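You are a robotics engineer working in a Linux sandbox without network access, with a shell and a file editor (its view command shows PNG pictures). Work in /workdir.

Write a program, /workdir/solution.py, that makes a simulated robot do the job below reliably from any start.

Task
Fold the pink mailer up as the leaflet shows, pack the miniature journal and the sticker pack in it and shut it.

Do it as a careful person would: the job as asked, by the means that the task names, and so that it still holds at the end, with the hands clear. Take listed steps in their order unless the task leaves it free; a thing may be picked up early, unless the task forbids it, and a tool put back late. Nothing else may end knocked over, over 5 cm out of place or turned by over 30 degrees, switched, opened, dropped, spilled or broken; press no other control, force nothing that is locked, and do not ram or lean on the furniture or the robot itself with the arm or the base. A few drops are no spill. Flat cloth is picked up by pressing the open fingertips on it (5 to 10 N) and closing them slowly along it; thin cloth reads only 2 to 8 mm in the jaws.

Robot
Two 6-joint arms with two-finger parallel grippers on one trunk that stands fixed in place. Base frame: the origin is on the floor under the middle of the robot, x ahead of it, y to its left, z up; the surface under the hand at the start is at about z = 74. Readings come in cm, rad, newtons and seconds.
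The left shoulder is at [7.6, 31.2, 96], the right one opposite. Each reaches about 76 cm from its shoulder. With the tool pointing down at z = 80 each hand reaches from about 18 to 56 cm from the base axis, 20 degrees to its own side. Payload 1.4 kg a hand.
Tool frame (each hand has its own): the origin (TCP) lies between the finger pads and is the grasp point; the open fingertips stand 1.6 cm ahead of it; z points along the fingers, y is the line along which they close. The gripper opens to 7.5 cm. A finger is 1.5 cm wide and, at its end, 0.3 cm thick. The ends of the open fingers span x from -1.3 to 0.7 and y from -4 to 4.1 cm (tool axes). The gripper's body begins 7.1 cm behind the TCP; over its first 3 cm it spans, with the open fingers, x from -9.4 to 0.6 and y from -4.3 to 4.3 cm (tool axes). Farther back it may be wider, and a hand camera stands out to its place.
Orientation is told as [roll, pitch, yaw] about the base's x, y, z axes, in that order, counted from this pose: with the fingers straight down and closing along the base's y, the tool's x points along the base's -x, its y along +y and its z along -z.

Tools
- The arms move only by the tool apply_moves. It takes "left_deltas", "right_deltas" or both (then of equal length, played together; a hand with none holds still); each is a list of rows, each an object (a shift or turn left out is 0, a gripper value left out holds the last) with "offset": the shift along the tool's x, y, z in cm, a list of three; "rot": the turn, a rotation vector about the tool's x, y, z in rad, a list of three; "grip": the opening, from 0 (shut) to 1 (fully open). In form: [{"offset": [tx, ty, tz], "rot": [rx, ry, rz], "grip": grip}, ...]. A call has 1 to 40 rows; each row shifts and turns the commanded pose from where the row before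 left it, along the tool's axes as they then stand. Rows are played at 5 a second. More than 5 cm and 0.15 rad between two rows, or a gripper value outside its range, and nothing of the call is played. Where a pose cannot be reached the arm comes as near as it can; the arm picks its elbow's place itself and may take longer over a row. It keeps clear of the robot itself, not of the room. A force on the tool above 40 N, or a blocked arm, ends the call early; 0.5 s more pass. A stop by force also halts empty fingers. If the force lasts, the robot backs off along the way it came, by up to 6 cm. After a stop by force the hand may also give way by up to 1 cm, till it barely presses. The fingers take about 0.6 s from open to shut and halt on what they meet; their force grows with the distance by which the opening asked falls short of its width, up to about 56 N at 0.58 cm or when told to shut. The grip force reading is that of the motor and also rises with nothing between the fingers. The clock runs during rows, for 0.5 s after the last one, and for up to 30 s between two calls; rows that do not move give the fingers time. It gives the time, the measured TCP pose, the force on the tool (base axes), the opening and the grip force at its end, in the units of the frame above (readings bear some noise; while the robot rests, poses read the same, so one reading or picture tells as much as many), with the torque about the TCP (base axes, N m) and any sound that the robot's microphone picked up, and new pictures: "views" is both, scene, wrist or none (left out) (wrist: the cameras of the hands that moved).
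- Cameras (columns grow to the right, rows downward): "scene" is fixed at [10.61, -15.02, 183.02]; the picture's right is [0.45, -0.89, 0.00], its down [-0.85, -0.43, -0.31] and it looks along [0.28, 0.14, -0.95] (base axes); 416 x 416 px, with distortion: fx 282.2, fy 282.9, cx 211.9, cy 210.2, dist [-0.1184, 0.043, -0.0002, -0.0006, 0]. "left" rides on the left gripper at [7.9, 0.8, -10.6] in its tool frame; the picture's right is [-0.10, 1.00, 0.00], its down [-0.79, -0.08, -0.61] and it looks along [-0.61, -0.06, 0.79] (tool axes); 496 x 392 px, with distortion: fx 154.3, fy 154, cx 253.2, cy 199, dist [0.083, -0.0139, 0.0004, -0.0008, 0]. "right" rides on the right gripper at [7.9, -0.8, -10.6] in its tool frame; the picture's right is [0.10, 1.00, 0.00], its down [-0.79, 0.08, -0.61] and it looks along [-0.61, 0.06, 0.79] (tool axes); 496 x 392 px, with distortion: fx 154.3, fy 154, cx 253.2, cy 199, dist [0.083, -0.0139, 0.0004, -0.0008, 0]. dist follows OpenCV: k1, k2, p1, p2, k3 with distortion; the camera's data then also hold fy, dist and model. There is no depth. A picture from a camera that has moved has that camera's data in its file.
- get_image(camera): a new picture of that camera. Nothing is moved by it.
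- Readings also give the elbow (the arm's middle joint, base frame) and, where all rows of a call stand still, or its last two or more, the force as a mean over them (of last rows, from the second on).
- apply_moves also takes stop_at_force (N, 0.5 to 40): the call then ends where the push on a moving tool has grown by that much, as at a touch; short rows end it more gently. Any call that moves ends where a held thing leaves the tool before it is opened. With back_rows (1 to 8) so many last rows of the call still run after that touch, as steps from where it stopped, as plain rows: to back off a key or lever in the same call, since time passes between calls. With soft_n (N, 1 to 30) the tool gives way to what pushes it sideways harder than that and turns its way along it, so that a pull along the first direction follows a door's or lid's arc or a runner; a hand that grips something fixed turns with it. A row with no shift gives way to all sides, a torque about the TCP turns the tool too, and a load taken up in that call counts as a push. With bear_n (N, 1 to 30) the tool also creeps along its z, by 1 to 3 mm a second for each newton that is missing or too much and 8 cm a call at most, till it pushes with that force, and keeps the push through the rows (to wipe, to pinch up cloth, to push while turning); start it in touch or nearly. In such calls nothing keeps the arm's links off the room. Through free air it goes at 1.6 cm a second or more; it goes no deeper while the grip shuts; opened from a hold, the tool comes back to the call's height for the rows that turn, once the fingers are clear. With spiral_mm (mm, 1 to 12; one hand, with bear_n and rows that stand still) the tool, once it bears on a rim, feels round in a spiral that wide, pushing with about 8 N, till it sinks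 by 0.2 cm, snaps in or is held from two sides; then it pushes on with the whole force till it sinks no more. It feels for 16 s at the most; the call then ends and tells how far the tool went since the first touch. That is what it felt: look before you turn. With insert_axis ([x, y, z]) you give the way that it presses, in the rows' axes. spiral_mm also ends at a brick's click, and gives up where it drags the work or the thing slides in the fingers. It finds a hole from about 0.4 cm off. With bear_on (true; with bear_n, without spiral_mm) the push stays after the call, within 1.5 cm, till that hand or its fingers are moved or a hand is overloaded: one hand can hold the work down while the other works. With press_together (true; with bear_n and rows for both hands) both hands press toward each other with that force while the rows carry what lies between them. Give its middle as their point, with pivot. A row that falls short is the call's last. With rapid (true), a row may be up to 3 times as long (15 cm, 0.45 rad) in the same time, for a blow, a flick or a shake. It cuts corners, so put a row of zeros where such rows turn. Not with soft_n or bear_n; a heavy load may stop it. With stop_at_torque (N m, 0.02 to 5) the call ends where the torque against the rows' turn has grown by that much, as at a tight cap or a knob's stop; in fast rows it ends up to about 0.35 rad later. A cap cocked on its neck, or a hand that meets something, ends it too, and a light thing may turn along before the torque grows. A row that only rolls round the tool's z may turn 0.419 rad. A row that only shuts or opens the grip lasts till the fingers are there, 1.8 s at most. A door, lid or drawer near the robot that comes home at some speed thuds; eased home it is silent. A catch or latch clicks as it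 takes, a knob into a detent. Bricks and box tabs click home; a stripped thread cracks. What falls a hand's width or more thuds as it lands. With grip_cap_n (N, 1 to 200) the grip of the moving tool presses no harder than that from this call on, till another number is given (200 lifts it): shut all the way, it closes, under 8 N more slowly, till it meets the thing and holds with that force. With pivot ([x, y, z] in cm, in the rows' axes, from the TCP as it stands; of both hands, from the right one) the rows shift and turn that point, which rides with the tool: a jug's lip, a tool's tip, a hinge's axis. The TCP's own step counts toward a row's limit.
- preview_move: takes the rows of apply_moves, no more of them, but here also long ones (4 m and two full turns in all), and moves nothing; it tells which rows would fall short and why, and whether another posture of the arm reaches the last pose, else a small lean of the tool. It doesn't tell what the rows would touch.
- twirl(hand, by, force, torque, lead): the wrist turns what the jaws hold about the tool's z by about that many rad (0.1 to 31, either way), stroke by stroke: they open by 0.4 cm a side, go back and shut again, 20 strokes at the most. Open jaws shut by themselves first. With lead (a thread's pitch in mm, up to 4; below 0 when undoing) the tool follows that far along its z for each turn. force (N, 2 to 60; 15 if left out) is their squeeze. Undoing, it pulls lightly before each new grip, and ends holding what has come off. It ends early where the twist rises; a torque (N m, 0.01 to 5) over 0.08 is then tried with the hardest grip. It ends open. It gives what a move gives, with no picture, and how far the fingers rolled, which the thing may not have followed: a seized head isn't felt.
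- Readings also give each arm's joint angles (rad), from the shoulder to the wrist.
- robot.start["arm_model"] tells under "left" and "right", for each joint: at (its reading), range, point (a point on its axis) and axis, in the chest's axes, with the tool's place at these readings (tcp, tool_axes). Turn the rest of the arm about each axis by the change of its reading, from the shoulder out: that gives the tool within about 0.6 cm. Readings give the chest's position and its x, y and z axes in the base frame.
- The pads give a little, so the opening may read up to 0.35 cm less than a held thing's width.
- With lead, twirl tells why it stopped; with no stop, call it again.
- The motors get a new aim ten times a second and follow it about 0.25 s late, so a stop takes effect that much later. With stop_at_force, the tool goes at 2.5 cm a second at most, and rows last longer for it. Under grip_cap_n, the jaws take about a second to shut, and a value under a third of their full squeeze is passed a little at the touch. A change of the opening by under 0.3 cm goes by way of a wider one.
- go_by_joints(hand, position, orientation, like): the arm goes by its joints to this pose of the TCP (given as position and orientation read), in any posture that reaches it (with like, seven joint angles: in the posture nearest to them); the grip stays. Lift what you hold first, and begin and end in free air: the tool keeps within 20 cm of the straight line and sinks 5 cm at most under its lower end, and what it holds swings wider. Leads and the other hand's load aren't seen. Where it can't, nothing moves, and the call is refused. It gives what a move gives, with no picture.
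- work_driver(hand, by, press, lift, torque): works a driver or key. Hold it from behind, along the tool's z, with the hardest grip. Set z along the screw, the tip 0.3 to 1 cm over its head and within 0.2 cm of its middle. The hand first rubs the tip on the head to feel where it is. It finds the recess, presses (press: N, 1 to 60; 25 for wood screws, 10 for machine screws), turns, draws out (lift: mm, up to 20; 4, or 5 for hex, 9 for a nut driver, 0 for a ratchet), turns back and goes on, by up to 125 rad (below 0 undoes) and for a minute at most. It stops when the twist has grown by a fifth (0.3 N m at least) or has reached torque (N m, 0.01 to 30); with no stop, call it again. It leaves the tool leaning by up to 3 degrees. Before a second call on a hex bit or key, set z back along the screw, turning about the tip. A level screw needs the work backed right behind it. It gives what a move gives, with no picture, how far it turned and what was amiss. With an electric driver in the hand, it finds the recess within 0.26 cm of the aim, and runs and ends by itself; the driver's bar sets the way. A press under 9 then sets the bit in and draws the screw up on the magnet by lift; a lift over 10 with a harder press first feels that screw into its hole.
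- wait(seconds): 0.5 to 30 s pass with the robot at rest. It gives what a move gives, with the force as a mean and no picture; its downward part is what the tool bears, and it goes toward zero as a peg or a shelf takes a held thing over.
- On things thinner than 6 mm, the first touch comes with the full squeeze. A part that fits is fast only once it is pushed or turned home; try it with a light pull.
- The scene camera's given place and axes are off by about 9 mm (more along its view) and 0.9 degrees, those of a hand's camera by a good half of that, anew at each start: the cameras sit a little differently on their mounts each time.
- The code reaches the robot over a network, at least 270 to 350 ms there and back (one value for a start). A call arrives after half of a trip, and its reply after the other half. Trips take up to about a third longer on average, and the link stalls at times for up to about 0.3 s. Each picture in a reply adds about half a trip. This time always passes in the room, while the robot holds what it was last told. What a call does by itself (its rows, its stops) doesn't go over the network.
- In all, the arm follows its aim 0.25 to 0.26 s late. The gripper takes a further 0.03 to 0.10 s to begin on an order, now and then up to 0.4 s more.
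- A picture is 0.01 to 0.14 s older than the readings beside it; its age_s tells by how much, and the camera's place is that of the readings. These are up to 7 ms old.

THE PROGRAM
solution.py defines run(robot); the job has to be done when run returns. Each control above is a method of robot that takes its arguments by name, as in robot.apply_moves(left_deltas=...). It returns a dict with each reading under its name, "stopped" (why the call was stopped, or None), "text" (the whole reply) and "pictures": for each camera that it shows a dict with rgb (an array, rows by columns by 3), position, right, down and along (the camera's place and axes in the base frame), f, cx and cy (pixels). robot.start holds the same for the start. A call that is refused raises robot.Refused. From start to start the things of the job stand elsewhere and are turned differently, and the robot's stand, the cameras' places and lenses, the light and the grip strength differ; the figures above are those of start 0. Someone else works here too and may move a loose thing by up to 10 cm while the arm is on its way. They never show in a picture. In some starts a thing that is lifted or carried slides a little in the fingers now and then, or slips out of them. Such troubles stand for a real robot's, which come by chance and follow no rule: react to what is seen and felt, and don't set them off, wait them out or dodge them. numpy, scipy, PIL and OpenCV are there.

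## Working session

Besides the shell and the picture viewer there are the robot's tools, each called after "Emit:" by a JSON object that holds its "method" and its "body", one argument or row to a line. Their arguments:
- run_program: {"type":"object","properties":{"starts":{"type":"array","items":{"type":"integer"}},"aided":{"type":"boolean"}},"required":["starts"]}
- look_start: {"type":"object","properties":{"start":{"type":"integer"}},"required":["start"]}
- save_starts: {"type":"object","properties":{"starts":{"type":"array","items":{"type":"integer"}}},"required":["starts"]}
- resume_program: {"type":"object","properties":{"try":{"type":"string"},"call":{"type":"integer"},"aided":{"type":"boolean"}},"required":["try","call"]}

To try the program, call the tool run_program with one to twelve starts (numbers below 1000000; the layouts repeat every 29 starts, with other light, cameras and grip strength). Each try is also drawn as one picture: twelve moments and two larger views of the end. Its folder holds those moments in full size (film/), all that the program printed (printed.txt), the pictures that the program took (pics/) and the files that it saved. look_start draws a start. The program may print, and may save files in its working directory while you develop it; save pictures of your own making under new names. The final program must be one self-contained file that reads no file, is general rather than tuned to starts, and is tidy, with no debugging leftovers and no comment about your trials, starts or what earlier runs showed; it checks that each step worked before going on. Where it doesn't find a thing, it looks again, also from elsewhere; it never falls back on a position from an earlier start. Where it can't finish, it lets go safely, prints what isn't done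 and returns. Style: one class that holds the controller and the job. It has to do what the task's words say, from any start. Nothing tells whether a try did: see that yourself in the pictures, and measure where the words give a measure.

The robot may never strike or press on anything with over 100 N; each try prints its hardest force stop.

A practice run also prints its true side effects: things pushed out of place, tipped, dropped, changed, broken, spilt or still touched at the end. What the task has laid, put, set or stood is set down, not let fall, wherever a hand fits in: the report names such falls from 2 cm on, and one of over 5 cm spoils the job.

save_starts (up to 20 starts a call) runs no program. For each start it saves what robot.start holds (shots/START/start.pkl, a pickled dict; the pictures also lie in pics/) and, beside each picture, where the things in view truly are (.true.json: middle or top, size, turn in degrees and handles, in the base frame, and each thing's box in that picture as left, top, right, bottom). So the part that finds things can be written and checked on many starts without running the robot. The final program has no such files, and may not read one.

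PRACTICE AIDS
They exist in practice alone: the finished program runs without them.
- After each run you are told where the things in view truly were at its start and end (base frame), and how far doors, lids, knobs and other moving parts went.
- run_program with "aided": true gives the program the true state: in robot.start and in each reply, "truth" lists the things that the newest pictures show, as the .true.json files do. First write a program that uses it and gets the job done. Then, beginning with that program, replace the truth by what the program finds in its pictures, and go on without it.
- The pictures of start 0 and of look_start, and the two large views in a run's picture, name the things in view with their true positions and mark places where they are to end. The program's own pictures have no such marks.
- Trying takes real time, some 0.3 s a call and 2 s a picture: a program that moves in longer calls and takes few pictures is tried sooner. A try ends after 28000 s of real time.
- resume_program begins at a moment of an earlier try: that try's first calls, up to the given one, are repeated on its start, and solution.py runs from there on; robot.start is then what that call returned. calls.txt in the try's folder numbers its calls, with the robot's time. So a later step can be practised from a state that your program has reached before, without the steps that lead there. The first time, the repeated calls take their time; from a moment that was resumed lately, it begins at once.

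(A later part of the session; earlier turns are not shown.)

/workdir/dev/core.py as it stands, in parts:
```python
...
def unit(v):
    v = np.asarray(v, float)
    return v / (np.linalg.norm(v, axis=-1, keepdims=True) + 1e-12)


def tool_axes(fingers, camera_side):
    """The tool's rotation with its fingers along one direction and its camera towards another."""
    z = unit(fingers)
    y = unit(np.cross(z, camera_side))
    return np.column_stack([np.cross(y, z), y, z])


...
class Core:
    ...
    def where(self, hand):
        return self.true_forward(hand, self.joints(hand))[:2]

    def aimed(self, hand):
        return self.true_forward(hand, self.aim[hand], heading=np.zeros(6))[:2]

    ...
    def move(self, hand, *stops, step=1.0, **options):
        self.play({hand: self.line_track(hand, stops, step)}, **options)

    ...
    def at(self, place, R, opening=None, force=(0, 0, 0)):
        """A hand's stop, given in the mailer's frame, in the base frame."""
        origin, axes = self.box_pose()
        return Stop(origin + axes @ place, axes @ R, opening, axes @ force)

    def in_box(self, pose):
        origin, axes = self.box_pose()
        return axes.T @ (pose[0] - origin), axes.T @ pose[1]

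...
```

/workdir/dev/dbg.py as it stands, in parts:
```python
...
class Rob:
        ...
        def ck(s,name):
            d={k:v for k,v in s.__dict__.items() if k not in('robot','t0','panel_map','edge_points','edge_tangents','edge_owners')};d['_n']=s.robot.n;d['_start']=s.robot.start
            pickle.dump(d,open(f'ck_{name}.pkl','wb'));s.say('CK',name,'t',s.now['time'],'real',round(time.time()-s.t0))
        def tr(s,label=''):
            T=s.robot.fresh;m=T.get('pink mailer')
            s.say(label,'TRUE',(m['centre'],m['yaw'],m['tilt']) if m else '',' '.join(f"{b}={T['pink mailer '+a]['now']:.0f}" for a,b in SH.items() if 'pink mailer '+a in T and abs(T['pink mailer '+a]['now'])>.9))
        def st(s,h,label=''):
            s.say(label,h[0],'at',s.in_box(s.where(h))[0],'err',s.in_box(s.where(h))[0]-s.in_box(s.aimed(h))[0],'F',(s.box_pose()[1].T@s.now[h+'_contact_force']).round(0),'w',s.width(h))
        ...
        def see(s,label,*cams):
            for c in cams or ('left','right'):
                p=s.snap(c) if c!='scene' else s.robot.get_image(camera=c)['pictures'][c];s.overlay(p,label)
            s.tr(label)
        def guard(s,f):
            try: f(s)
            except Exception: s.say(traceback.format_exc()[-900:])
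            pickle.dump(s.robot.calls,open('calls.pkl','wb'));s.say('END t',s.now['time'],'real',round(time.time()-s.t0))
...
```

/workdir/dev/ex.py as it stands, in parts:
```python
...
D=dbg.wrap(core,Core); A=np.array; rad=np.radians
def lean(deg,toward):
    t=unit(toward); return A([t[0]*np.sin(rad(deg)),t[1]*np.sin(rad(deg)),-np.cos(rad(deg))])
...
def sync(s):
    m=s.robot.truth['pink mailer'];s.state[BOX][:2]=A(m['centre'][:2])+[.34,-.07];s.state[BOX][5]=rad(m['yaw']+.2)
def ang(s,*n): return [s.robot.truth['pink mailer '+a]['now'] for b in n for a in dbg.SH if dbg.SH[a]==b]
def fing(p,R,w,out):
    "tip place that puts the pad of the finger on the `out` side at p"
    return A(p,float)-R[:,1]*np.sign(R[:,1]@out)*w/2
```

Emit:
{"method": "resume_program", "body": {
  "try": "015_start1",
  "call": 88,
  "aided": true
}}

```text
start 1: the program ran to its end; ended at 225 s after 8 calls; force stops 0; side effects: mailer is still touched; picture: runs/016_start1/film.png
truly, at the start (base frame, cm): pink mailer middle [37.6, -0.7, 74.1], turned -84.0 degrees; miniature journal middle [31.5, 42.5, 74.9], turned 28.0 degrees; pink mailer inside top [38.0, -0.7, 74.3], turned -84.0 degrees; sticker pack middle [26.7, -28.2, 74.8], turned 44.0 degrees; pink mailer right front ear middle [30.2, -13.7, 74.1], turned to -0.0 degrees (shut 90.0, open 0.0); pink mailer left inner wall middle [35.6, 18.5, 74.1], turned to 0.0 degrees (shut 90.0, open 0.0); pink mailer left wall top middle [35.9, 15.3, 74.1], turned to 0.0 degrees (shut 90.0, open 0.0); pink mailer left outer wall middle [36.2, 12.0, 74.1], turned to -0.0 degrees (shut 90.0, open 0.0); pink mailer right outer wall middle [38.9, -13.4, 74.1], turned to -0.0 degrees (shut 90.0, open 0.0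); pink mailer right wall top middle [39.2, -16.7, 74.1], turned to 0.0 degrees (shut 90.0, open 0.0); pink mailer right inner wall middle [39.6, -19.9, 74.1], turned to 0.0 degrees (shut 90.0, open 0.0); pink mailer left front ear middle [27.6, 10.4, 74.1], turned to -0.0 degrees (shut 90.0, open 0.0); pink mailer left back ear middle [45.0, 12.2, 74.1], turned to 0.0 degrees (shut 90.0, open 0.0); pink mailer front wall middle [28.8, -1.6, 74.1], turned to 0.0 degrees (shut 90.0, open 0.0); pink mailer right back ear middle [47.5, -11.8, 74.1], turned to 0.0 degrees (shut 90.0, open 0.0); pink mailer left lid wing middle [54.0, 11.9, 74.1], turned to 0.0 degrees (shut 90.0, open 0.0)
truly, at the end (base frame, cm): pink mailer middle [37.6, -0.7, 74.1], turned -84.0 degrees; miniature journal middle [31.5, 42.5, 74.9], turned 28.0 degrees; pink mailer inside top [38.0, -0.7, 74.3], turned -84.0 degrees; sticker pack middle [26.7, -28.2, 74.8], turned 44.0 degrees; pink mailer right wall top middle [39.3, -16.7, 74.2], turned to 0.4 degrees (shut 90.0, open 0.0); pink mailer right outer wall middle [38.9, -13.5, 74.2], turned to 0.8 degrees (shut 90.0, open 0.0); pink mailer right inner wall middle [39.6, -20.0, 74.3], turned to 0.2 degrees (shut 90.0, open 0.0); pink mailer left outer wall middle [36.2, 12.0, 74.1], turned to 0.0 degrees (shut 90.0, open 0.0); pink mailer right back ear middle [47.5, -11.9, 74.2], turned to 0.0 degrees (shut 90.0, open 0.0); pink mailer right front ear middle [30.2, -13.7, 74.2], turned to 0.0 degrees (shut 90.0, open 0.0); pink mailer front wall middle [28.8, -1.7, 74.1], turned to 0.0 degrees (shut 90.0, open 0.0); pink mailer left wall top middle [35.9, 15.3, 74.2], turned to -0.0 degrees (shut 90.0, open 0.0); pink mailer back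 wall middle [46.4, 0.2, 74.1], turned to 0.0 degrees (shut 90.0, open 0.0); pink mailer left front ear middle [27.6, 10.4, 74.2], turned to 0.0 degrees (shut 90.0, open 0.0); pink mailer left back ear middle [45.0, 12.2, 74.1], turned to 0.0 degrees (shut 90.0, open 0.0); pink mailer left inner wall middle [35.6, 18.5, 74.2], turned to -0.0 degrees (shut 90.0, open 0.0)
truly, parts that move: pink mailer right front ear turns from 90 (shut) to 0 (open) degrees: -0 at the start, -0 to -0 on the way, 0 at the end; pink mailer left inner wall turns from 90 (shut) to 0 (open) degrees: 0 at the start, 0 to 0 on the way, -0 at the end; pink mailer left wall top turns from 90 (shut) to 0 (open) degrees: 0 at the start, 0 to 0 on the way, -0 at the end; pink mailer left outer wall turns from 90 (shut) to 0 (open) degrees: -0 at the start, -0 to -0 on the way, 0 at the end; pink mailer right outer wall turns from 90 (shut) to 0 (open) degrees: -0 at the start, -0 to 0.8 on the way, 0.8 at the end; pink mailer right wall top turns from 90 (shut) to 0 (open) degrees: 0 at the start, 0 to 0.4 on the way, 0.4 at the end; pink mailer right inner wall turns from 90 (shut) to 0 (open) degrees: 0 at the start, 0 to 0.2 on the way, 0.2 at the end; pink mailer left front ear turns from 90 (shut) to 0 (open) degrees: -0 at the start, -0 to -0 on the way, 0 at the end
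```

```bash
cd /workdir; dev/L | cut -c1-150; dev/V 4 0.35 '*'
```

```text
/workdir/runs/016_start1
[90]  TRUE ([37.6, -0.7, 74.1], -84.0, 0) 
[91]  r at [21.67 -0.22  2.8 ] err [-0.13 -0.22 -0.2 ] F [-6. -7.  2.] w 0.0
[93] lift TRUE ([37.6, -0.7, 74.1], -84.0, 0) 
[94]  r at [14.4  -0.25  2.  ] err [-0.11 -0.25 -0.  ] F [ 4.  6. -5.] w 0.0
[96] under TRUE ([37.6, -0.7, 74.1], -84.0, 0) 
[96] CK under t 224.0 real 17
[96] END t 224.0 real 17
```

View /workdir/view/a.png

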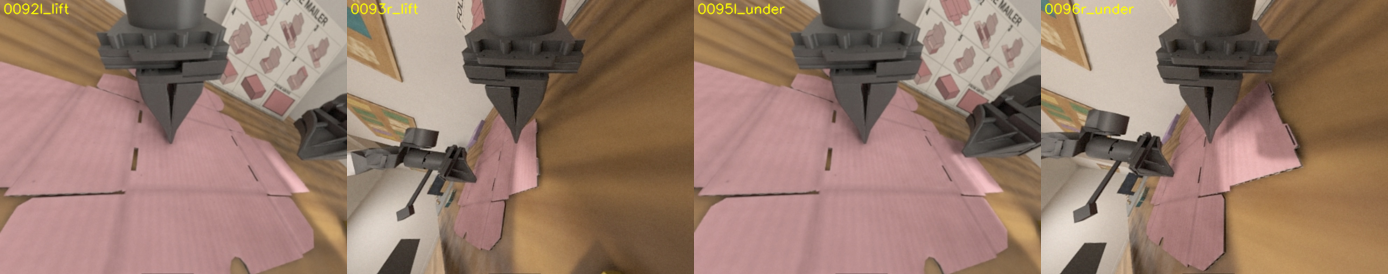

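```bash
cd /workdir; cat > solution.py <<'E'
import sys; sys.path.insert(0,'/workdir/dev')
from ex import *
def exp(s):
    RR=lambda d:tool_axes(lean(d,[-1,0,0]),[0,-1,0])
    S=lambda x,z,d,F=(0,0,0):s.at([x,0,z],RR(d),0,F)
    s.move('right',S(23.4,1.5,12),S(23.4,.3,12),S(23.4,.25,12,[0,0,-1.5]))
    s.move('right',S(22.3,.25,12,[-1,0,-1]),S(22.3,.25,12,[-5,0,-1]),S(22.3,.25,12,[-5,0,-1]),step=.3);s.st('right')
    s.move('right',S(22.3,.3,12,[-3,0,0]),S(22.2,1.5,12,[-2,0,0]),step=.3);s.tr()
    for x,z in ((21.8,3),(21.2,4.5),(20.2,6),(19,7)):
        s.move('right',S(x,z,12,[-1.5,0,-.1*z]),step=.3);s.st('right');s.tr()
    s.see('lift');s.move('right',S(24,6,12),S(24,.6,50));s.see('rel')
    s.move('right',S(20,.6,55),S(14.5,2,55));s.st('right');s.see('under');s.ck('under')
    if ang(s,'Ro')[0]<5: return
    P=lambda a,r=4.5:A([9.82+r*np.cos(rad(a))+.25*np.sin(rad(a)),0,.2+r*np.sin(rad(a))-.25*np.cos(rad(a))])
    for a in (45,70,90,110,130):
        s.move('right',*[s.at(P(b),RR(45)) for b in np.linspace(max(25,a-70),a,5)]);s.st('right');s.see(f'a{a}','left')
        s.move('right',*[s.at(P(b),RR(55)) for b in np.linspace(a,max(12,a-80),5)],S(21,1,55));s.see(f'r{a}','left')
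        s.robot.wait(seconds=5);s.tr('later')
    s.robot.wait(seconds=20);s.tr('later')
def run(robot): D(robot,'/workdir/runs/015_start1/ck_hold.pkl').guard(exp)
E
```

```text
(no output)
```

Emit:
{"method": "resume_program", "body": {
  "try": "015_start1",
  "call": 88,
  "aided": true
}}

```text
start 1: the program ran to its end; ended at 236 s after 13 calls; force stops 1, the hardest at 40 N; side effects: none; picture: runs/017_start1/film.png
truly, at the start (base frame, cm): pink mailer middle [37.6, -0.7, 74.1], turned -84.0 degrees; miniature journal middle [31.5, 42.5, 74.9], turned 28.0 degrees; pink mailer inside top [38.0, -0.7, 74.3], turned -84.0 degrees; sticker pack middle [26.7, -28.2, 74.8], turned 44.0 degrees; pink mailer right front ear middle [30.2, -13.7, 74.1], turned to -0.0 degrees (shut 90.0, open 0.0); pink mailer left inner wall middle [35.6, 18.5, 74.1], turned to 0.0 degrees (shut 90.0, open 0.0); pink mailer left wall top middle [35.9, 15.3, 74.1], turned to 0.0 degrees (shut 90.0, open 0.0); pink mailer left outer wall middle [36.2, 12.0, 74.1], turned to -0.0 degrees (shut 90.0, open 0.0); pink mailer right outer wall middle [38.9, -13.4, 74.1], turned to -0.0 degrees (shut 90.0, open 0.0); pink mailer right wall top middle [39.2, -16.7, 74.1], turned to 0.0 degrees (shut 90.0, open 0.0); pink mailer right inner wall middle [39.6, -19.9, 74.1], turned to 0.0 degrees (shut 90.0, open 0.0); pink mailer left front ear middle [27.6, 10.4, 74.1], turned to -0.0 degrees (shut 90.0, open 0.0); pink mailer left back ear middle [45.0, 12.2, 74.1], turned to 0.0 degrees (shut 90.0, open 0.0); pink mailer front wall middle [28.8, -1.6, 74.1], turned to 0.0 degrees (shut 90.0, open 0.0); pink mailer right back ear middle [47.5, -11.8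, 74.1], turned to 0.0 degrees (shut 90.0, open 0.0); pink mailer left lid wing middle [54.0, 11.9, 74.1], turned to 0.0 degrees (shut 90.0, open 0.0)
truly, at the end (base frame, cm): pink mailer middle [37.8, 1.6, 74.2], turned -81.0 degrees; miniature journal middle [31.5, 42.5, 74.9], turned 28.0 degrees; pink mailer inside top [38.2, 1.7, 74.3], turned -81.0 degrees; sticker pack middle [26.7, -28.2, 74.8], turned 44.0 degrees; pink mailer right inner wall middle [40.7, -17.5, 74.2], turned to 0.2 degrees (shut 90.0, open 0.0); pink mailer right wall top middle [40.2, -14.3, 74.2], turned to 0.1 degrees (shut 90.0, open 0.0); pink mailer left outer wall middle [35.9, 14.3, 74.2], turned to 0.5 degrees (shut 90.0, open 0.0); pink mailer front wall middle [29.1, 0.3, 74.2], turned to 0.3 degrees (shut 90.0, open 0.0); pink mailer back wall middle [46.6, 2.9, 74.2], turned to 0.0 degrees (shut 90.0, open 0.0); pink mailer right outer wall middle [39.7, -11.0, 74.2], turned to -0.0 degrees (shut 90.0, open 0.0); pink mailer left back ear middle [44.6, 14.9, 74.2], turned to 0.2 degrees (shut 90.0, open 0.0); pink mailer left front ear middle [27.4, 12.3, 74.2], turned to 0.2 degrees (shut 90.0, open 0.0); pink mailer left wall top middle [35.4, 17.5, 74.2], turned to -0.0 degrees (shut 90.0, open 0.0); pink mailer right front ear middle [31.0, -11.6, 74.2], turned to 0.0 degrees (shut 90.0, open 0.0); pink mailer right back ear middle [48.2, -9.1, 74.2], turned to 0.1 degrees (shut 90.0, open 0.0); pink mailer left inner wall middle [34.9, 20.7, 74.2], turned to -0.0 degrees (shut 90.0, open 0.0)
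truly, parts that move: pink mailer right front ear turns from 90 (shut) to 0 (open) degrees: -0 at the start, -0 to -0 on the way, 0 at the end; pink mailer left inner wall turns from 90 (shut) to 0 (open) degrees: 0 at the start, 0 to 0 on the way, -0 at the end; pink mailer left wall top turns from 90 (shut) to 0 (open) degrees: 0 at the start, 0 to 0 on the way, -0 at the end; pink mailer left outer wall turns from 90 (shut) to 0 (open) degrees: -0 at the start, -0 to 0.5 on the way, 0.5 at the end; pink mailer right outer wall turns from 90 (shut) to 0 (open) degrees: -0 at the start, -0 to 0.7 on the way, -0 at the end; pink mailer right wall top turns from 90 (shut) to 0 (open) degrees: 0 at the start, 0 to 1.2 on the way, 0.1 at the end; pink mailer right inner wall turns from 90 (shut) to 0 (open) degrees: 0 at the start, 0 to 1 on the way, 0.2 at the end; pink mailer left front ear turns from 90 (shut) to 0 (open) degrees: -0 at the start, -0 to 0.2 on the way, 0.2 at the end
```

```bash
cd /workdir; dev/L | cut -c1-150; dev/V 4 0.35 '*'
```

```text
/workdir/runs/017_start1
[90]  r at [23.05 -0.28  0.29] err [ 0.75 -0.28  0.04] F [11.  3.  6.] w 0.0
[91]  TRUE ([37.6, -0.7, 74.1], -84.0, 0) Rt=1 Ri=1
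[92]  r at [21.01 -0.02  3.16] err [-0.79 -0.03  0.16] F [ 1.  2. -4.] w 0.0
[92]  TRUE ([37.6, -0.7, 74.1], -84.0, 0) Rt=1 Ri=1
[93]  r at [20.31 -0.15  4.47] err [-0.89 -0.15 -0.03] F [ 1. -1. -5.] w 0.0
[93]  TRUE ([37.6, -0.7, 74.1], -84.0, 0) Rt=1 Ri=1
[94]  r at [19.33 -0.11  5.97] err [-0.87 -0.12 -0.03] F [ 2. -0. -4.] w 0.0
[94]  TRUE ([37.6, -0.7, 74.1], -84.0, 0) Rt=1 Ri=1
[95]  r at [18.14 -0.14  6.98] err [-0.87 -0.15 -0.02] F [ 2. -1. -4.] w 0.0
[95]  TRUE ([37.6, -0.7, 74.1], -84.0, 0) Rt=1 Ri=1
[97] lift TRUE ([37.6, -0.7, 74.1], -84.0, 0) Rt=1 Ri=1
[100] rel TRUE ([37.6, -0.7, 74.1], -84.0, 0) Rt=1
[101] TEXT stops so far: 1, the hardest at 40 N
[101] TEXT stopped in row 11 (left hand): the force on the tool passed its limit at 40 N (the readings are from after the stop); the commanded pose is
[101] aceback (most recent call last):
  File "/workdir/dev/dbg.py", line 63, in guard
    try: f(s)
         ~^^^
  File "solution.py", line 12, in exp
    s.move('right',S(20,.6,55),S(14.5,2,55));s.st('right');s.see('under');s.ck('under')
    ~~~~~~^^^^^^^^^^^^^^^^^^^^^^^^^^^^^^^^^^
  File "/workdir/dev/core.py", line 315, in move
    self.play({hand: self.line_track(hand, stops, step)}, **options)
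    ~~~~~~~~~^^^^^^^^^^^^^^^^^^^^^^^^^^^^^^^^^^^^^^^^^^^^^^^^^^^^^^^
  File "/workdir/dev/core.py", line 238, in play
    self.after_move(tracks)
    ~~~~~~~~~~~~~~~^^^^^^^^
  File "/workdir/dev/core.py", line 246, in after_move
    raise Trouble(f"a move ended early ({self.now['stopped'] or short[0]})")
core.Trouble: a move ended early (stopped in row 11 (left hand): the force on the tool passed its limit at 40 N (the readings are from after the stop)
[101] END t 236.0 real 57
```

View /workdir/view/a.png

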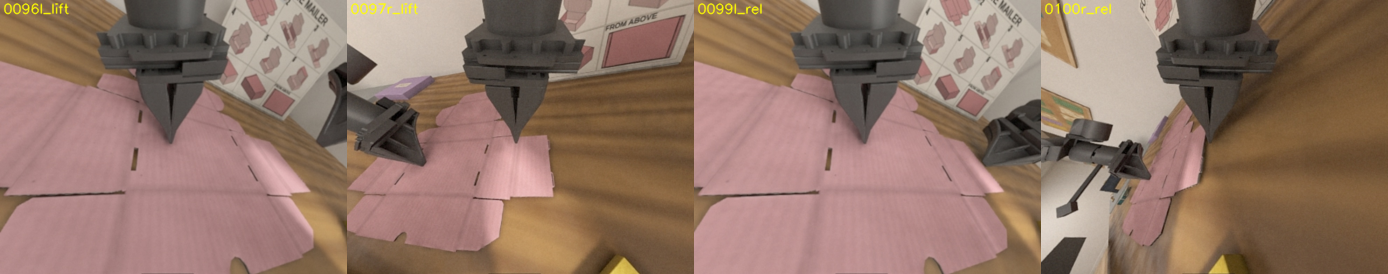

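```bash
cd /workdir; python3 - <<'E'
import pickle
c=pickle.load(open('runs/017_start1/calls.pkl','rb'));print(c[-1][2]['stopped'])
E
cat > solution.py <<'E'
import sys; sys.path.insert(0,'/workdir/dev')
from ex import *
def exp(s):
    RR=lambda d:tool_axes(lean(d,[-1,0,0]),[0,-1,0])
    for w,d,f in ((0,0,2),(0,12,2),(2,12,2),(2,30,2),(0,30,2),(0,0,4),(2,30,4)):
        sync(s);R=RR(d);S=lambda x,z,F=(0,0,0):s.at(fing([x,0,z],R,w,[1,0,0]),R,w,F)
        s.move('right',S(23.2,1.5),S(23.2,.3),S(23.2,.25,[0,0,-1.5]))
        s.move('right',S(22.3,.05,[-f,0,0]),S(22.3,.8,[-f,0,0]),step=.05);s.st('right',(w,d,f));s.tr()
        if ang(s,'Ro')[0]>.5:
            s.move('right',S(22.2,1.5,[-f,0,0]),S(21.9,2.5,[-f,0,0]),step=.3);s.st('right');s.tr()
        s.move('right',S(24,2))
        s.move('right',S(21,3),S(21,.4),S(21,.3),S(21,3))
def run(robot): D(robot,'/workdir/runs/015_start1/ck_hold.pkl').guard(exp)
E
```

```text
stopped in row 11 (left hand): the force on the tool passed its limit at 40 N (the readings are from after the stop); the commanded pose is now the measured one
```

Emit:
{"method": "resume_program", "body": {
  "try": "015_start1",
  "call": 88,
  "aided": true
}}

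```text
start 1: the program ran to its end; ended at 324 s after 32 calls; force stops 0; side effects: mailer is still touched; picture: runs/018_start1/film.png
truly, at the start (base frame, cm): pink mailer middle [37.6, -0.7, 74.1], turned -84.0 degrees; miniature journal middle [31.5, 42.5, 74.9], turned 28.0 degrees; pink mailer inside top [38.0, -0.7, 74.3], turned -84.0 degrees; sticker pack middle [26.7, -28.2, 74.8], turned 44.0 degrees; pink mailer right front ear middle [30.2, -13.7, 74.1], turned to -0.0 degrees (shut 90.0, open 0.0); pink mailer left inner wall middle [35.6, 18.5, 74.1], turned to 0.0 degrees (shut 90.0, open 0.0); pink mailer left wall top middle [35.9, 15.3, 74.1], turned to 0.0 degrees (shut 90.0, open 0.0); pink mailer left outer wall middle [36.2, 12.0, 74.1], turned to -0.0 degrees (shut 90.0, open 0.0); pink mailer right outer wall middle [38.9, -13.4, 74.1], turned to -0.0 degrees (shut 90.0, open 0.0); pink mailer right wall top middle [39.2, -16.7, 74.1], turned to 0.0 degrees (shut 90.0, open 0.0); pink mailer right inner wall middle [39.6, -19.9, 74.1], turned to 0.0 degrees (shut 90.0, open 0.0); pink mailer left front ear middle [27.6, 10.4, 74.1], turned to -0.0 degrees (shut 90.0, open 0.0); pink mailer left back ear middle [45.0, 12.2, 74.1], turned to 0.0 degrees (shut 90.0, open 0.0); pink mailer front wall middle [28.8, -1.6, 74.1], turned to 0.0 degrees (shut 90.0, open 0.0); pink mailer right back ear middle [47.5, -11.8, 74.1], turned to 0.0 degrees (shut 90.0, open 0.0); pink mailer left lid wing middle [54.0, 11.9, 74.1], turned to 0.0 degrees (shut 90.0, open 0.0)
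truly, at the end (base frame, cm): pink mailer middle [37.6, -0.8, 74.1], turned -84.0 degrees; miniature journal middle [31.5, 42.5, 74.9], turned 28.0 degrees; pink mailer inside top [38.0, -0.7, 74.3], turned -84.0 degrees; sticker pack middle [26.7, -28.2, 74.8], turned 44.0 degrees; pink mailer right inner wall middle [39.6, -20.0, 74.2], turned to -0.0 degrees (shut 90.0, open 0.0); pink mailer right wall top middle [39.2, -16.8, 74.2], turned to 0.0 degrees (shut 90.0, open 0.0); pink mailer left outer wall middle [36.2, 11.9, 74.2], turned to 0.0 degrees (shut 90.0, open 0.0); pink mailer right outer wall middle [38.9, -13.5, 74.1], turned to 0.0 degrees (shut 90.0, open 0.0); pink mailer front wall middle [28.8, -1.7, 74.2], turned to 0.0 degrees (shut 90.0, open 0.0); pink mailer left wall top middle [35.9, 15.2, 74.2], turned to -0.0 degrees (shut 90.0, open 0.0); pink mailer back wall middle [46.4, 0.1, 74.1], turned to 0.0 degrees (shut 90.0, open 0.0); pink mailer left front ear middle [27.6, 10.3, 74.2], turned to 0.0 degrees (shut 90.0, open 0.0); pink mailer left back ear middle [45.0, 12.2, 74.2], turned to 0.0 degrees (shut 90.0, open 0.0); pink mailer right back ear middle [47.5, -11.9, 74.2], turned to 0.0 degrees (shut 90.0, open 0.0); pink mailer right front ear middle [30.2, -13.7, 74.2], turned to -0.0 degrees (shut 90.0, open 0.0); pink mailer left inner wall middle [35.6, 18.4, 74.2], turned to -0.0 degrees (shut 90.0, open 0.0)
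truly, parts that move: pink mailer right front ear turns from 90 (shut) to 0 (open) degrees: -0 at the start, -0 to -0 on the way, -0 at the end; pink mailer left inner wall turns from 90 (shut) to 0 (open) degrees: 0 at the start, 0 to 0 on the way, -0 at the end; pink mailer left wall top turns from 90 (shut) to 0 (open) degrees: 0 at the start, 0 to 0 on the way, -0 at the end; pink mailer left outer wall turns from 90 (shut) to 0 (open) degrees: -0 at the start, -0 to -0 on the way, 0 at the end; pink mailer right outer wall turns from 90 (shut) to 0 (open) degrees: -0 at the start, -0 to 6.5 on the way, 0 at the end; pink mailer right wall top turns from 90 (shut) to 0 (open) degrees: 0 at the start, -0.1 to 4.4 on the way, 0 at the end; pink mailer right inner wall turns from 90 (shut) to 0 (open) degrees: 0 at the start, 0 to 3.9 on the way, -0 at the end; pink mailer left front ear turns from 90 (shut) to 0 (open) degrees: -0 at the start, -0 to -0 on the way, 0 at the end
```

```bash
cd /workdir; dev/L | cut -c1-150
```

```text
/workdir/runs/018_start1
[90] (0, 0, 2) r at [22.42 -0.29  0.57] err [ 0.11 -0.3  -0.23] F [ 3. -0. -5.] w 0.0
[90]  TRUE ([37.6, -0.7, 74.1], -84.0, 0) Ro=1
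[91]  r at [22.16 -0.28  2.41] err [ 0.26 -0.28 -0.09] F [ 3. -1. -5.] w 0.0
[91]  TRUE ([37.6, -0.7, 74.1], -84.0, 0) Ro=6 Rt=4 Ri=3
[95] (0, 12, 2) r at [22.4  -0.29  0.53] err [ 0.09 -0.3  -0.27] F [ 5.  1. -4.] w 0.0
[95]  TRUE ([37.6, -0.7, 74.1], -84.0, 0) 
[96]  r at [20.9  -0.15  2.56] err [-1.01 -0.15  0.06] F [ 1. -0. -4.] w 0.0
[96]  TRUE ([37.6, -0.7, 74.1], -84.0, 0) Rt=1 Ri=1
[100] (2, 12, 2) r at [21.13 -0.26  0.95] err [-0.2  -0.27 -0.05] F [ 5.  3. -4.] w 2.08
[100]  TRUE ([37.6, -0.8, 74.1], -84.0, 0) Ro=1
[101]  r at [19.87 -0.15  2.77] err [-1.06 -0.15  0.06] F [ 1.  0. -5.] w 2.05
[101]  TRUE ([37.6, -0.8, 74.1], -84.0, 0) Rt=1 Ri=1
[105] (2, 30, 2) r at [20.48 -0.42  1.48] err [-0.96 -0.42  0.19] F [ 3.  3. -4.] w 2.05
[105]  TRUE ([37.6, -0.8, 74.1], -84.0, 0) 
[109] (0, 30, 2) r at [21.51 -0.3   0.94] err [-0.8  -0.3   0.14] F [ 2.  5. -4.] w 0.0
[109]  TRUE ([37.6, -0.8, 74.1], -84.0, 0) 
[113] (0, 0, 4) r at [22.22 -0.38  0.61] err [-0.08 -0.38 -0.19] F [ 5. -1. -4.] w 0.0
[113]  TRUE ([37.6, -0.8, 74.1], -84.0, 0) 
[114]  r at [22.   -0.36  2.42] err [ 0.09 -0.37 -0.08] F [ 5. -1. -4.] w 0.0
[114]  TRUE ([37.6, -0.8, 74.1], -84.0, 0) Ro=6 Rt=4 Ri=4
[118] (2, 30, 4) r at [19.57 -0.49  1.81] err [-1.87 -0.49  0.51] F [ 2.  6. -5.] w 1.98
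[118]  TRUE ([37.6, -0.8, 74.1], -84.0, 0) 
[120] END t 324.3 real 237
```

```bash
cd /workdir; cat > solution.py <<'E'
import sys; sys.path.insert(0,'/workdir/dev')
from ex import *
def exp(s):
    RR=lambda d:tool_axes(lean(d,[-1,0,0]),[0,-1,0])
    S=lambda x,z,d,F=(0,0,0):s.at([x,0,z],RR(d),0,F)
    s.move('right',S(23,1.5,0),S(23,.3,0),S(23,.25,0,[0,0,-1.5]));s.st('right')
    for z in np.arange(.1,.6,.07):
        s.move('right',S(22.3,z,0,[-3,0,0]),step=.3);s.st('right')
        if s.in_box(s.where('right'))[0][0]<22.5: break
    s.move('right',S(22.2,1.5,0,[-2,0,0]),step=.4);s.tr()
    for x,z in ((21.8,3),(21.2,4.5),(20.2,6),(19,7)):
        s.move('right',S(x,z,0,[-2,0,-.15*z]),step=.5);s.st('right');s.tr()
    s.see('lift');s.move('right',S(24,6,12),S(24,.8,50));s.see('rel')
    if ang(s,'Ro')[0]<3: return
    s.move('right',S(20,.8,55),S(14.5,2,55));s.st('right');s.see('under');s.ck('under')
    if ang(s,'Ro')[0]<5: return
    P=lambda a,r=4.5:A([9.82+r*np.cos(rad(a))+.25*np.sin(rad(a)),0,.2+r*np.sin(rad(a))-.25*np.cos(rad(a))])
    for a in (45,70,90,110):
        s.move('right',*[s.at(P(b),RR(45)) for b in np.linspace(max(25,a-70),a,5)]);s.st('right');s.see(f'a{a}','left')
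        s.move('right',*[s.at(P(b),RR(55)) for b in np.linspace(a,max(12,a-80),5)],S(21,1,55));s.see(f'r{a}','left')
        s.robot.wait(seconds=5);s.tr('later')
    s.robot.wait(seconds=15);s.tr('later')
def run(robot): D(robot,'/workdir/runs/015_start1/ck_hold.pkl').guard(exp)
E
```

```text
(no output)
```

Emit:
{"method": "resume_program", "body": {
  "try": "015_start1",
  "call": 88,
  "aided": true
}}

```text
start 1: the program ran to its end; ended at 312 s after 38 calls; force stops 0; side effects: mailer is still touched; picture: runs/019_start1/film.png
truly, at the start (base frame, cm): pink mailer middle [37.6, -0.7, 74.1], turned -84.0 degrees; miniature journal middle [31.5, 42.5, 74.9], turned 28.0 degrees; pink mailer inside top [38.0, -0.7, 74.3], turned -84.0 degrees; sticker pack middle [26.7, -28.2, 74.8], turned 44.0 degrees; pink mailer right front ear middle [30.2, -13.7, 74.1], turned to -0.0 degrees (shut 90.0, open 0.0); pink mailer left inner wall middle [35.6, 18.5, 74.1], turned to 0.0 degrees (shut 90.0, open 0.0); pink mailer left wall top middle [35.9, 15.3, 74.1], turned to 0.0 degrees (shut 90.0, open 0.0); pink mailer left outer wall middle [36.2, 12.0, 74.1], turned to -0.0 degrees (shut 90.0, open 0.0); pink mailer right outer wall middle [38.9, -13.4, 74.1], turned to -0.0 degrees (shut 90.0, open 0.0); pink mailer right wall top middle [39.2, -16.7, 74.1], turned to 0.0 degrees (shut 90.0, open 0.0); pink mailer right inner wall middle [39.6, -19.9, 74.1], turned to 0.0 degrees (shut 90.0, open 0.0); pink mailer left front ear middle [27.6, 10.4, 74.1], turned to -0.0 degrees (shut 90.0, open 0.0); pink mailer left back ear middle [45.0, 12.2, 74.1], turned to 0.0 degrees (shut 90.0, open 0.0); pink mailer front wall middle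 [28.8, -1.6, 74.1], turned to 0.0 degrees (shut 90.0, open 0.0); pink mailer right back ear middle [47.5, -11.8, 74.1], turned to 0.0 degrees (shut 90.0, open 0.0); pink mailer left lid wing middle [54.0, 11.9, 74.1], turned to 0.0 degrees (shut 90.0, open 0.0)
truly, at the end (base frame, cm): pink mailer middle [37.8, -0.3, 74.1], turned -82.0 degrees; miniature journal middle [31.5, 42.5, 74.9], turned 28.0 degrees; pink mailer inside top [38.2, -0.2, 74.3], turned -82.0 degrees; sticker pack middle [26.7, -28.2, 74.8], turned 44.0 degrees; pink mailer left outer wall middle [36.0, 12.4, 74.2], turned to 0.4 degrees (shut 90.0, open 0.0); pink mailer right wall top middle [39.6, -13.7, 79.2], turned to 7.9 degrees (shut 90.0, open 0.0); pink mailer right inner wall middle [39.8, -15.2, 82.0], turned to 1.3 degrees (shut 90.0, open 0.0); pink mailer front wall middle [29.0, -1.5, 74.2], turned to 0.1 degrees (shut 90.0, open 0.0); pink mailer back wall middle [46.6, 0.9, 74.2], turned to 0.0 degrees (shut 90.0, open 0.0); pink mailer left wall top middle [35.6, 15.6, 74.2], turned to -0.0 degrees (shut 90.0, open 0.0); pink mailer right outer wall middle [39.3, -11.8, 76.5], turned to 52.9 degrees (shut 90.0, open 0.0); pink mailer left front ear middle [27.5, 10.5, 74.2], turned to 0.2 degrees (shut 90.0, open 0.0); pink mailer left back ear middle [44.8, 12.9, 74.2], turned to 0.2 degrees (shut 90.0, open 0.0); pink mailer right front ear middle [30.8, -13.5, 74.2], turned to 0.0 degrees (shut 90.0, open 0.0); pink mailer left inner wall middle [35.2, 18.8, 74.2], turned to -0.0 degrees (shut 90.0, open 0.0); pink mailer right back ear middle [48.1, -11.1, 74.2], turned to 0.0 degrees (shut 90.0, open 0.0)
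truly, parts that move: pink mailer right front ear turns from 90 (shut) to 0 (open) degrees: -0 at the start, -0 to -0 on the way, 0 at the end; pink mailer left inner wall turns from 90 (shut) to 0 (open) degrees: 0 at the start, 0 to 0 on the way, -0 at the end; pink mailer left wall top turns from 90 (shut) to 0 (open) degrees: 0 at the start, 0 to 0 on the way, -0 at the end; pink mailer left outer wall turns from 90 (shut) to 0 (open) degrees: -0 at the start, -0 to 0.5 on the way, 0.4 at the end; pink mailer right outer wall turns from 90 (shut) to 0 (open) degrees: -0 at the start, -0 to 103.8 on the way, 52.9 at the end; pink mailer right wall top turns from 90 (shut) to 0 (open) degrees: 0 at the start, 0 to 20.5 on the way, 7.9 at the end; pink mailer right inner wall turns from 90 (shut) to 0 (open) degrees: 0 at the start, -0.7 to 14.1 on the way, 1.3 at the end; pink mailer left front ear turns from 90 (shut) to 0 (open) degrees: -0 at the start, -0 to 0.2 on the way, 0.2 at the end
```

```bash
cd /workdir; dev/L | cut -c1-150; dev/V 4 0.35 '*'
```

```text
/workdir/runs/019_start1
[89]  r at [23.06 -0.32  0.23] err [ 0.06 -0.33 -0.02] F [1. 2. 6.] w 0.0
[90]  r at [22.87 -0.27  0.25] err [ 0.56 -0.27  0.15] F [ 6. -4.  7.] w 0.0
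[91]  r at [22.87 -0.31  0.25] err [ 0.57 -0.31  0.08] F [ 6. -5.  5.] w 0.0
[92]  r at [22.3  -0.37  0.24] err [-0.01 -0.38  0.  ] F [ 5. -6.  2.] w 0.0
[93]  TRUE ([37.6, -0.7, 74.1], -84.0, 0) Ro=3 Rt=2 Ri=2
[94]  r at [22.02 -0.32  2.85] err [ 0.22 -0.33 -0.15] F [ 4. -0. -3.] w 0.0
[94]  TRUE ([37.6, -0.7, 74.1], -84.0, 0) Ro=7 Rt=5 Ri=4
[95]  r at [21.53 -0.23  4.4 ] err [ 0.33 -0.24 -0.1 ] F [ 4. -1. -4.] w 0.0
[95]  TRUE ([37.6, -0.7, 74.1], -84.0, 0) Ro=12 Rt=8 Ri=8
[96]  r at [20.71 -0.31  5.82] err [ 0.5  -0.32 -0.18] F [ 4. -1. -4.] w 0.0
[96]  TRUE ([37.6, -0.7, 74.1], -84.0, 0) Ro=16 Rt=13 Ri=12
[97]  r at [19.73 -0.25  6.99] err [ 0.73 -0.26 -0.01] F [ 5. -2. -3.] w 0.0
[97]  TRUE ([37.6, -0.7, 74.1], -84.0, 0) Ro=18 Rt=20 Ri=14
[99] lift TRUE ([37.6, -0.7, 74.1], -84.0, 0) Ro=18 Rt=20 Ri=14
[102] rel TRUE ([37.6, -0.7, 74.1], -84.0, 0) Ro=3 Rt=5
[103]  r at [14.97 -0.09  1.95] err [ 0.47 -0.09 -0.05] F [ 4.  5. -5.] w 0.0
[105] under TRUE ([37.8, -0.2, 74.1], -82.0, 0) Ro=25 Rt=20 Ri=10
[105] CK under t 235.2 real 56
[106]  r at [13.3  -0.07  2.97] err [ 0.12 -0.07 -0.23] F [ 3.  6. -4.] w 0.0
[107] a45 TRUE ([37.8, -0.2, 74.1], -82.0, 0) Ro=44 Rt=15 Ri=7
[109] r45 TRUE ([37.8, -0.2, 74.1], -82.0, 0) Ro=20 Rt=8 Ri=1
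[110] later TRUE ([37.8, -0.2, 74.1], -82.0, 0) Ro=20 Rt=8 Ri=1
[111]  r at [12.29 -0.24  3.76] err [ 0.7  -0.25 -0.58] F [ 4.  6. -4.] w 0.0
[112] a70 TRUE ([37.8, -0.2, 74.1], -82.0, 0) Ro=57 Rt=8 Ri=1
[114] r70 TRUE ([37.8, -0.2, 74.1], -82.0, 0) Ro=27 Rt=8 Ri=1
[115] later TRUE ([37.8, -0.2, 74.1], -82.0, 0) Ro=27 Rt=8 Ri=1
[116]  r at [10.69 -0.16  4.45] err [ 0.62 -0.17 -0.25] F [ 5.  7. -2.] w 0.0
[117] a90 TRUE ([37.8, -0.2, 74.1], -82.0, 0) Ro=81 Rt=7
[119] r90 TRUE ([37.8, -0.2, 74.1], -82.0, 0) Ro=34 Rt=7
[120] later TRUE ([37.8, -0.3, 74.1], -82.0, 0) Ro=34 Rt=7
[121]  r at [ 9.   -0.06  4.25] err [ 0.48 -0.06 -0.26] F [ 3.  8. -1.] w 0.0
[122] a110 TRUE ([37.8, -0.3, 74.1], -82.0, 0) Ro=104 Rt=8 Ri=1
[124] r110 TRUE ([37.8, -0.3, 74.1], -82.0, 0) Ro=53 Rt=8 Ri=1
[125] later TRUE ([37.8, -0.3, 74.1], -82.0, 0) Ro=53 Rt=8 Ri=1
[126] later TRUE ([37.8, -0.3, 74.1], -82.0, 0) Ro=53 Rt=8 Ri=1
[126] END t 289.3 real 215
```

View /workdir/view/a.png

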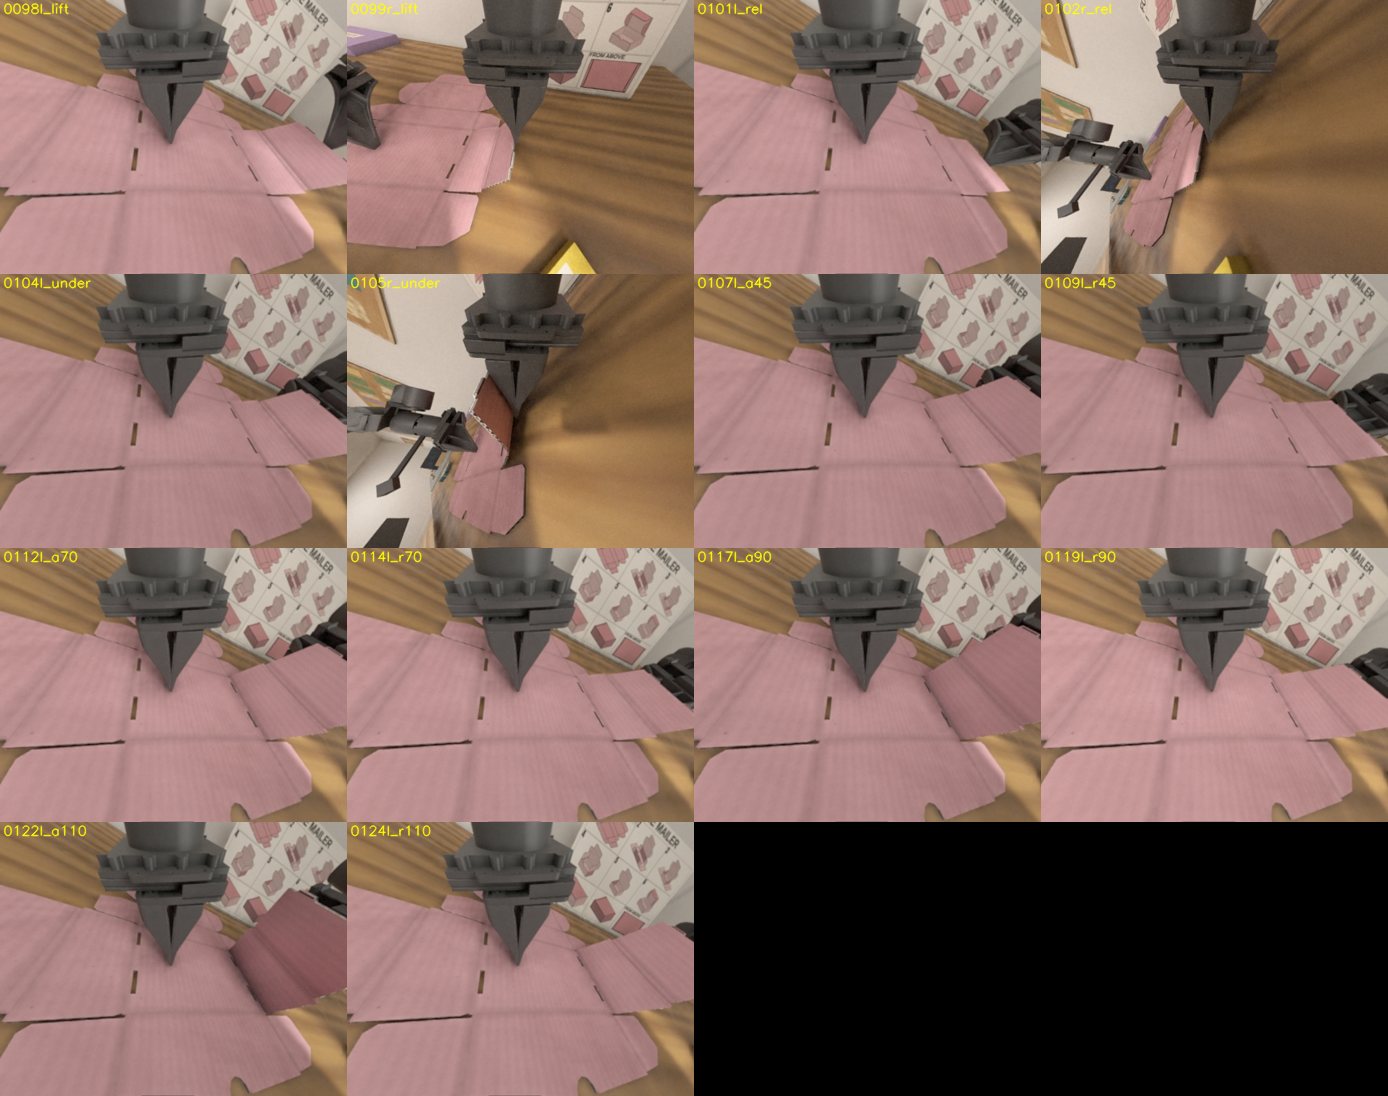

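```bash
cd /workdir; cat >> dev/ex.py <<'E'
Z=A([0,0,1.])
def pos(s,h): return s.in_box(s.where(h))[0]
def hold(s,h,xy,R,F=12):
    s.move(h,s.at([*xy,2],R,0),step=2)
    s.move(h,s.at([*xy,.5],R),s.at([*xy,.4],R),s.at([*xy,.4],R,0,[0,0,-F/2]),s.at([*xy,.4],R,0,[0,0,-F]));s.st(h,'hold')
def up(s,h,z):
    p,R=s.in_box(s.aimed(h));s.move(h,s.at(p,R),s.at(p+[0,0,.5],R),s.at([p[0],p[1],z],R),step=2)
def scoop(s,h,edge,inw,cam,path):
    edge=A([*edge,0.]);inw=A([*inw,0.]);R=tool_axes(-Z,cam);S=lambda d,z,F=(0,0,0):s.at(edge+inw*d+Z*z,R,0,F)
    s.move(h,S(-.8,2),step=2.5);s.move(h,S(-.8,.6),S(-.8,.3),S(-.8,.25,-1.5*Z));z0=pos(s,h)[2]
    for z in z0+np.arange(-.07,.4,.07):
        s.move(h,S(-.15,z,3*inw),step=.3);s.st(h)
        if (pos(s,h)-edge)@inw>-.35: break
    s.move(h,*[S(d,z,2*unit(inw-Z*k)) for d,z,k in path],step=.45);s.st(h);s.tr('scooped')
E
cat > solution.py <<'E'
import sys; sys.path.insert(0,'/workdir/dev')
from ex import *
def exp(s):
    up(s,'left',3);hold(s,'left',[-6,3],tool_axes(lean(12,[1,0,0]),[-1,-1,0]));sync(s)
    s.move('right',s.at([12,-12,6],tool_axes(-Z,[1,0,0])),step=3)
    scoop(s,'right',[5,-11.8],[0,1],[1,0,0],[(5.75-5.9*np.cos(a),.3+5.9*np.sin(a),np.tan(a)*.6) for a in rad([10,20,30,40,50])]);s.see('lift')
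    P=lambda a,r=5.0:s.at([5,-5.9-r*np.cos(rad(a))-.25*np.sin(rad(a)),.3+r*np.sin(rad(a))-.25*np.cos(rad(a))],tool_axes(lean(np.interp(a,[40,140],[50,0]),[0,1,0]),[1,0,0]))
    s.move('right',P(35,9),P(5,8));s.see('rel')
    if ang(s,'F')[0]<8: return
    s.ck('front')
    for a in (90,120,140,160,178):
        b=ang(s,'F')[0]-8
        s.move('right',*[P(c) for c in np.linspace(max(b,8),a,8)]);s.st('right');s.see(f'a{a}','left')
        s.move('right',*[P(c) for c in np.linspace(a,a*.45-15,5)]);s.see(f'r{a}','left')
    s.robot.wait(seconds=5);s.tr('later')
def run(robot): D(robot,'/workdir/runs/015_start1/ck_hold.pkl').guard(exp)
E
```

```text
(no output)
```

Emit:
{"method": "resume_program", "body": {
  "try": "015_start1",
  "call": 88,
  "aided": true
}}

```text
start 1: the program ran to its end; ended at 237 s after 11 calls; force stops 0; side effects: mailer is still touched; picture: runs/020_start1/film.png
truly, at the start (base frame, cm): pink mailer middle [37.6, -0.7, 74.1], turned -84.0 degrees; miniature journal middle [31.5, 42.5, 74.9], turned 28.0 degrees; pink mailer inside top [38.0, -0.7, 74.3], turned -84.0 degrees; sticker pack middle [26.7, -28.2, 74.8], turned 44.0 degrees; pink mailer right front ear middle [30.2, -13.7, 74.1], turned to -0.0 degrees (shut 90.0, open 0.0); pink mailer left inner wall middle [35.6, 18.5, 74.1], turned to 0.0 degrees (shut 90.0, open 0.0); pink mailer left wall top middle [35.9, 15.3, 74.1], turned to 0.0 degrees (shut 90.0, open 0.0); pink mailer left outer wall middle [36.2, 12.0, 74.1], turned to -0.0 degrees (shut 90.0, open 0.0); pink mailer right outer wall middle [38.9, -13.4, 74.1], turned to -0.0 degrees (shut 90.0, open 0.0); pink mailer right wall top middle [39.2, -16.7, 74.1], turned to 0.0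 degrees (shut 90.0, open 0.0); pink mailer right inner wall middle [39.6, -19.9, 74.1], turned to 0.0 degrees (shut 90.0, open 0.0); pink mailer left front ear middle [27.6, 10.4, 74.1], turned to -0.0 degrees (shut 90.0, open 0.0); pink mailer left back ear middle [45.0, 12.2, 74.1], turned to 0.0 degrees (shut 90.0, open 0.0); pink mailer front wall middle [28.8, -1.6, 74.1], turned to 0.0 degrees (shut 90.0, open 0.0); pink mailer right back ear middle [47.5, -11.8, 74.1], turned to 0.0 degrees (shut 90.0, open 0.0); pink mailer left lid wing middle [54.0, 11.9, 74.1], turned to 0.0 degrees (shut 90.0, open 0.0)
truly, at the end (base frame, cm): pink mailer middle [37.6, -0.8, 74.1], turned -84.0 degrees; miniature journal middle [31.5, 42.5, 74.9], turned 28.0 degrees; pink mailer inside top [38.0, -0.7, 74.3], turned -84.0 degrees; sticker pack middle [26.7, -28.2, 74.8], turned 44.0 degrees; pink mailer left outer wall middle [36.2, 12.0, 74.2], turned to 0.0 degrees (shut 90.0, open 0.0); pink mailer left back ear middle [45.0, 12.2, 74.2], turned to 0.0 degrees (shut 90.0, open 0.0); pink mailer front wall middle [28.8, -1.7, 74.2], turned to 1.0 degrees (shut 90.0, open 0.0); pink mailer back wall middle [46.4, 0.2, 74.2], turned to 0.0 degrees (shut 90.0, open 0.0); pink mailer right front ear middle [30.2, -13.7, 74.2], turned to -0.0 degrees (shut 90.0, open 0.0); pink mailer left wall top middle [35.9, 15.2, 74.2], turned to -0.0 degrees (shut 90.0, open 0.0); pink mailer left front ear middle [27.6, 10.4, 74.2], turned to 0.0 degrees (shut 90.0, open 0.0); pink mailer left inner wall middle [35.6, 18.5, 74.2], turned to -0.0 degrees (shut 90.0, open 0.0); pink mailer left lid wing middle [54.0, 11.9, 74.2], turned to 0.0 degrees (shut 90.0, open 0.0); pink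 mailer lid middle [55.1, 1.1, 74.2], turned to -0.0 degrees (shut 90.0, open 0.0); pink mailer right outer wall middle [39.0, -13.5, 74.2], turned to 0.0 degrees (shut 90.0, open 0.0); pink mailer right wall top middle [39.3, -16.7, 74.2], turned to -0.0 degrees (shut 90.0, open 0.0)
truly, parts that move: pink mailer right front ear turns from 90 (shut) to 0 (open) degrees: -0 at the start, -0 to -0 on the way, -0 at the end; pink mailer left inner wall turns from 90 (shut) to 0 (open) degrees: 0 at the start, 0 to 0 on the way, -0 at the end; pink mailer left wall top turns from 90 (shut) to 0 (open) degrees: 0 at the start, 0 to 0 on the way, -0 at the end; pink mailer left outer wall turns from 90 (shut) to 0 (open) degrees: -0 at the start, -0 to -0 on the way, 0 at the end; pink mailer right outer wall turns from 90 (shut) to 0 (open) degrees: -0 at the start, -0 to -0 on the way, 0 at the end; pink mailer right wall top turns from 90 (shut) to 0 (open) degrees: 0 at the start, 0 to 0 on the way, -0 at the end; pink mailer right inner wall turns from 90 (shut) to 0 (open) degrees: 0 at the start, 0 to 0 on the way, -0 at the end; pink mailer left front ear turns from 90 (shut) to 0 (open) degrees: -0 at the start, -0 to -0 on the way, 0 at the end
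```

```bash
cd /workdir; dev/L | cut -c1-150; dev/V 4 0.35 '*'
```

```text
/workdir/runs/020_start1
[91] hold l at [-6.38  2.82  0.49] err [-0.38 -0.18  0.09] F [ 1.  2. 17.] w 0.0
[95]  r at [  4.71 -11.82   0.34] err [-0.29  0.12  0.11] F [ 3. -7.  2.] w 0.0
[96]  r at [ 4.44 -9.22  4.66] err [-0.56  0.61 -0.16] F [-0. -2. -4.] w 0.0
[96] scooped TRUE ([37.6, -0.8, 74.1], -84.0, 0) F=1
[98] lift TRUE ([37.6, -0.8, 74.1], -84.0, 0) F=1
[99] TEXT right hand out of reach, approached as far as the arm can: row 9 (row 9: the arm would meet the robot's body; short by 1.1 cm and 0.07 rad)
[99] Traceback (most recent call last):
  File "/workdir/dev/dbg.py", line 63, in guard
    try: f(s)
         ~^^^
  File "solution.py", line 8, in exp
    s.move('right',P(35,9),P(5,8));s.see('rel')
    ~~~~~~^^^^^^^^^^^^^^^^^^^^^^^^
  File "/workdir/dev/core.py", line 315, in move
    self.play({hand: self.line_track(hand, stops, step)}, **options)
    ~~~~~~~~~^^^^^^^^^^^^^^^^^^^^^^^^^^^^^^^^^^^^^^^^^^^^^^^^^^^^^^^
  File "/workdir/dev/core.py", line 238, in play
    self.after_move(tracks)
    ~~~~~~~~~~~~~~~^^^^^^^^
  File "/workdir/dev/core.py", line 246, in after_move
    raise Trouble(f"a move ended early ({self.now['stopped'] or short[0]})")
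core.Trouble: a move ended early (right hand out of reach, approached as far as the arm can: row 9 (row 9: the arm would meet the robot's body; short 
[99] END t 236.4 real 48
```

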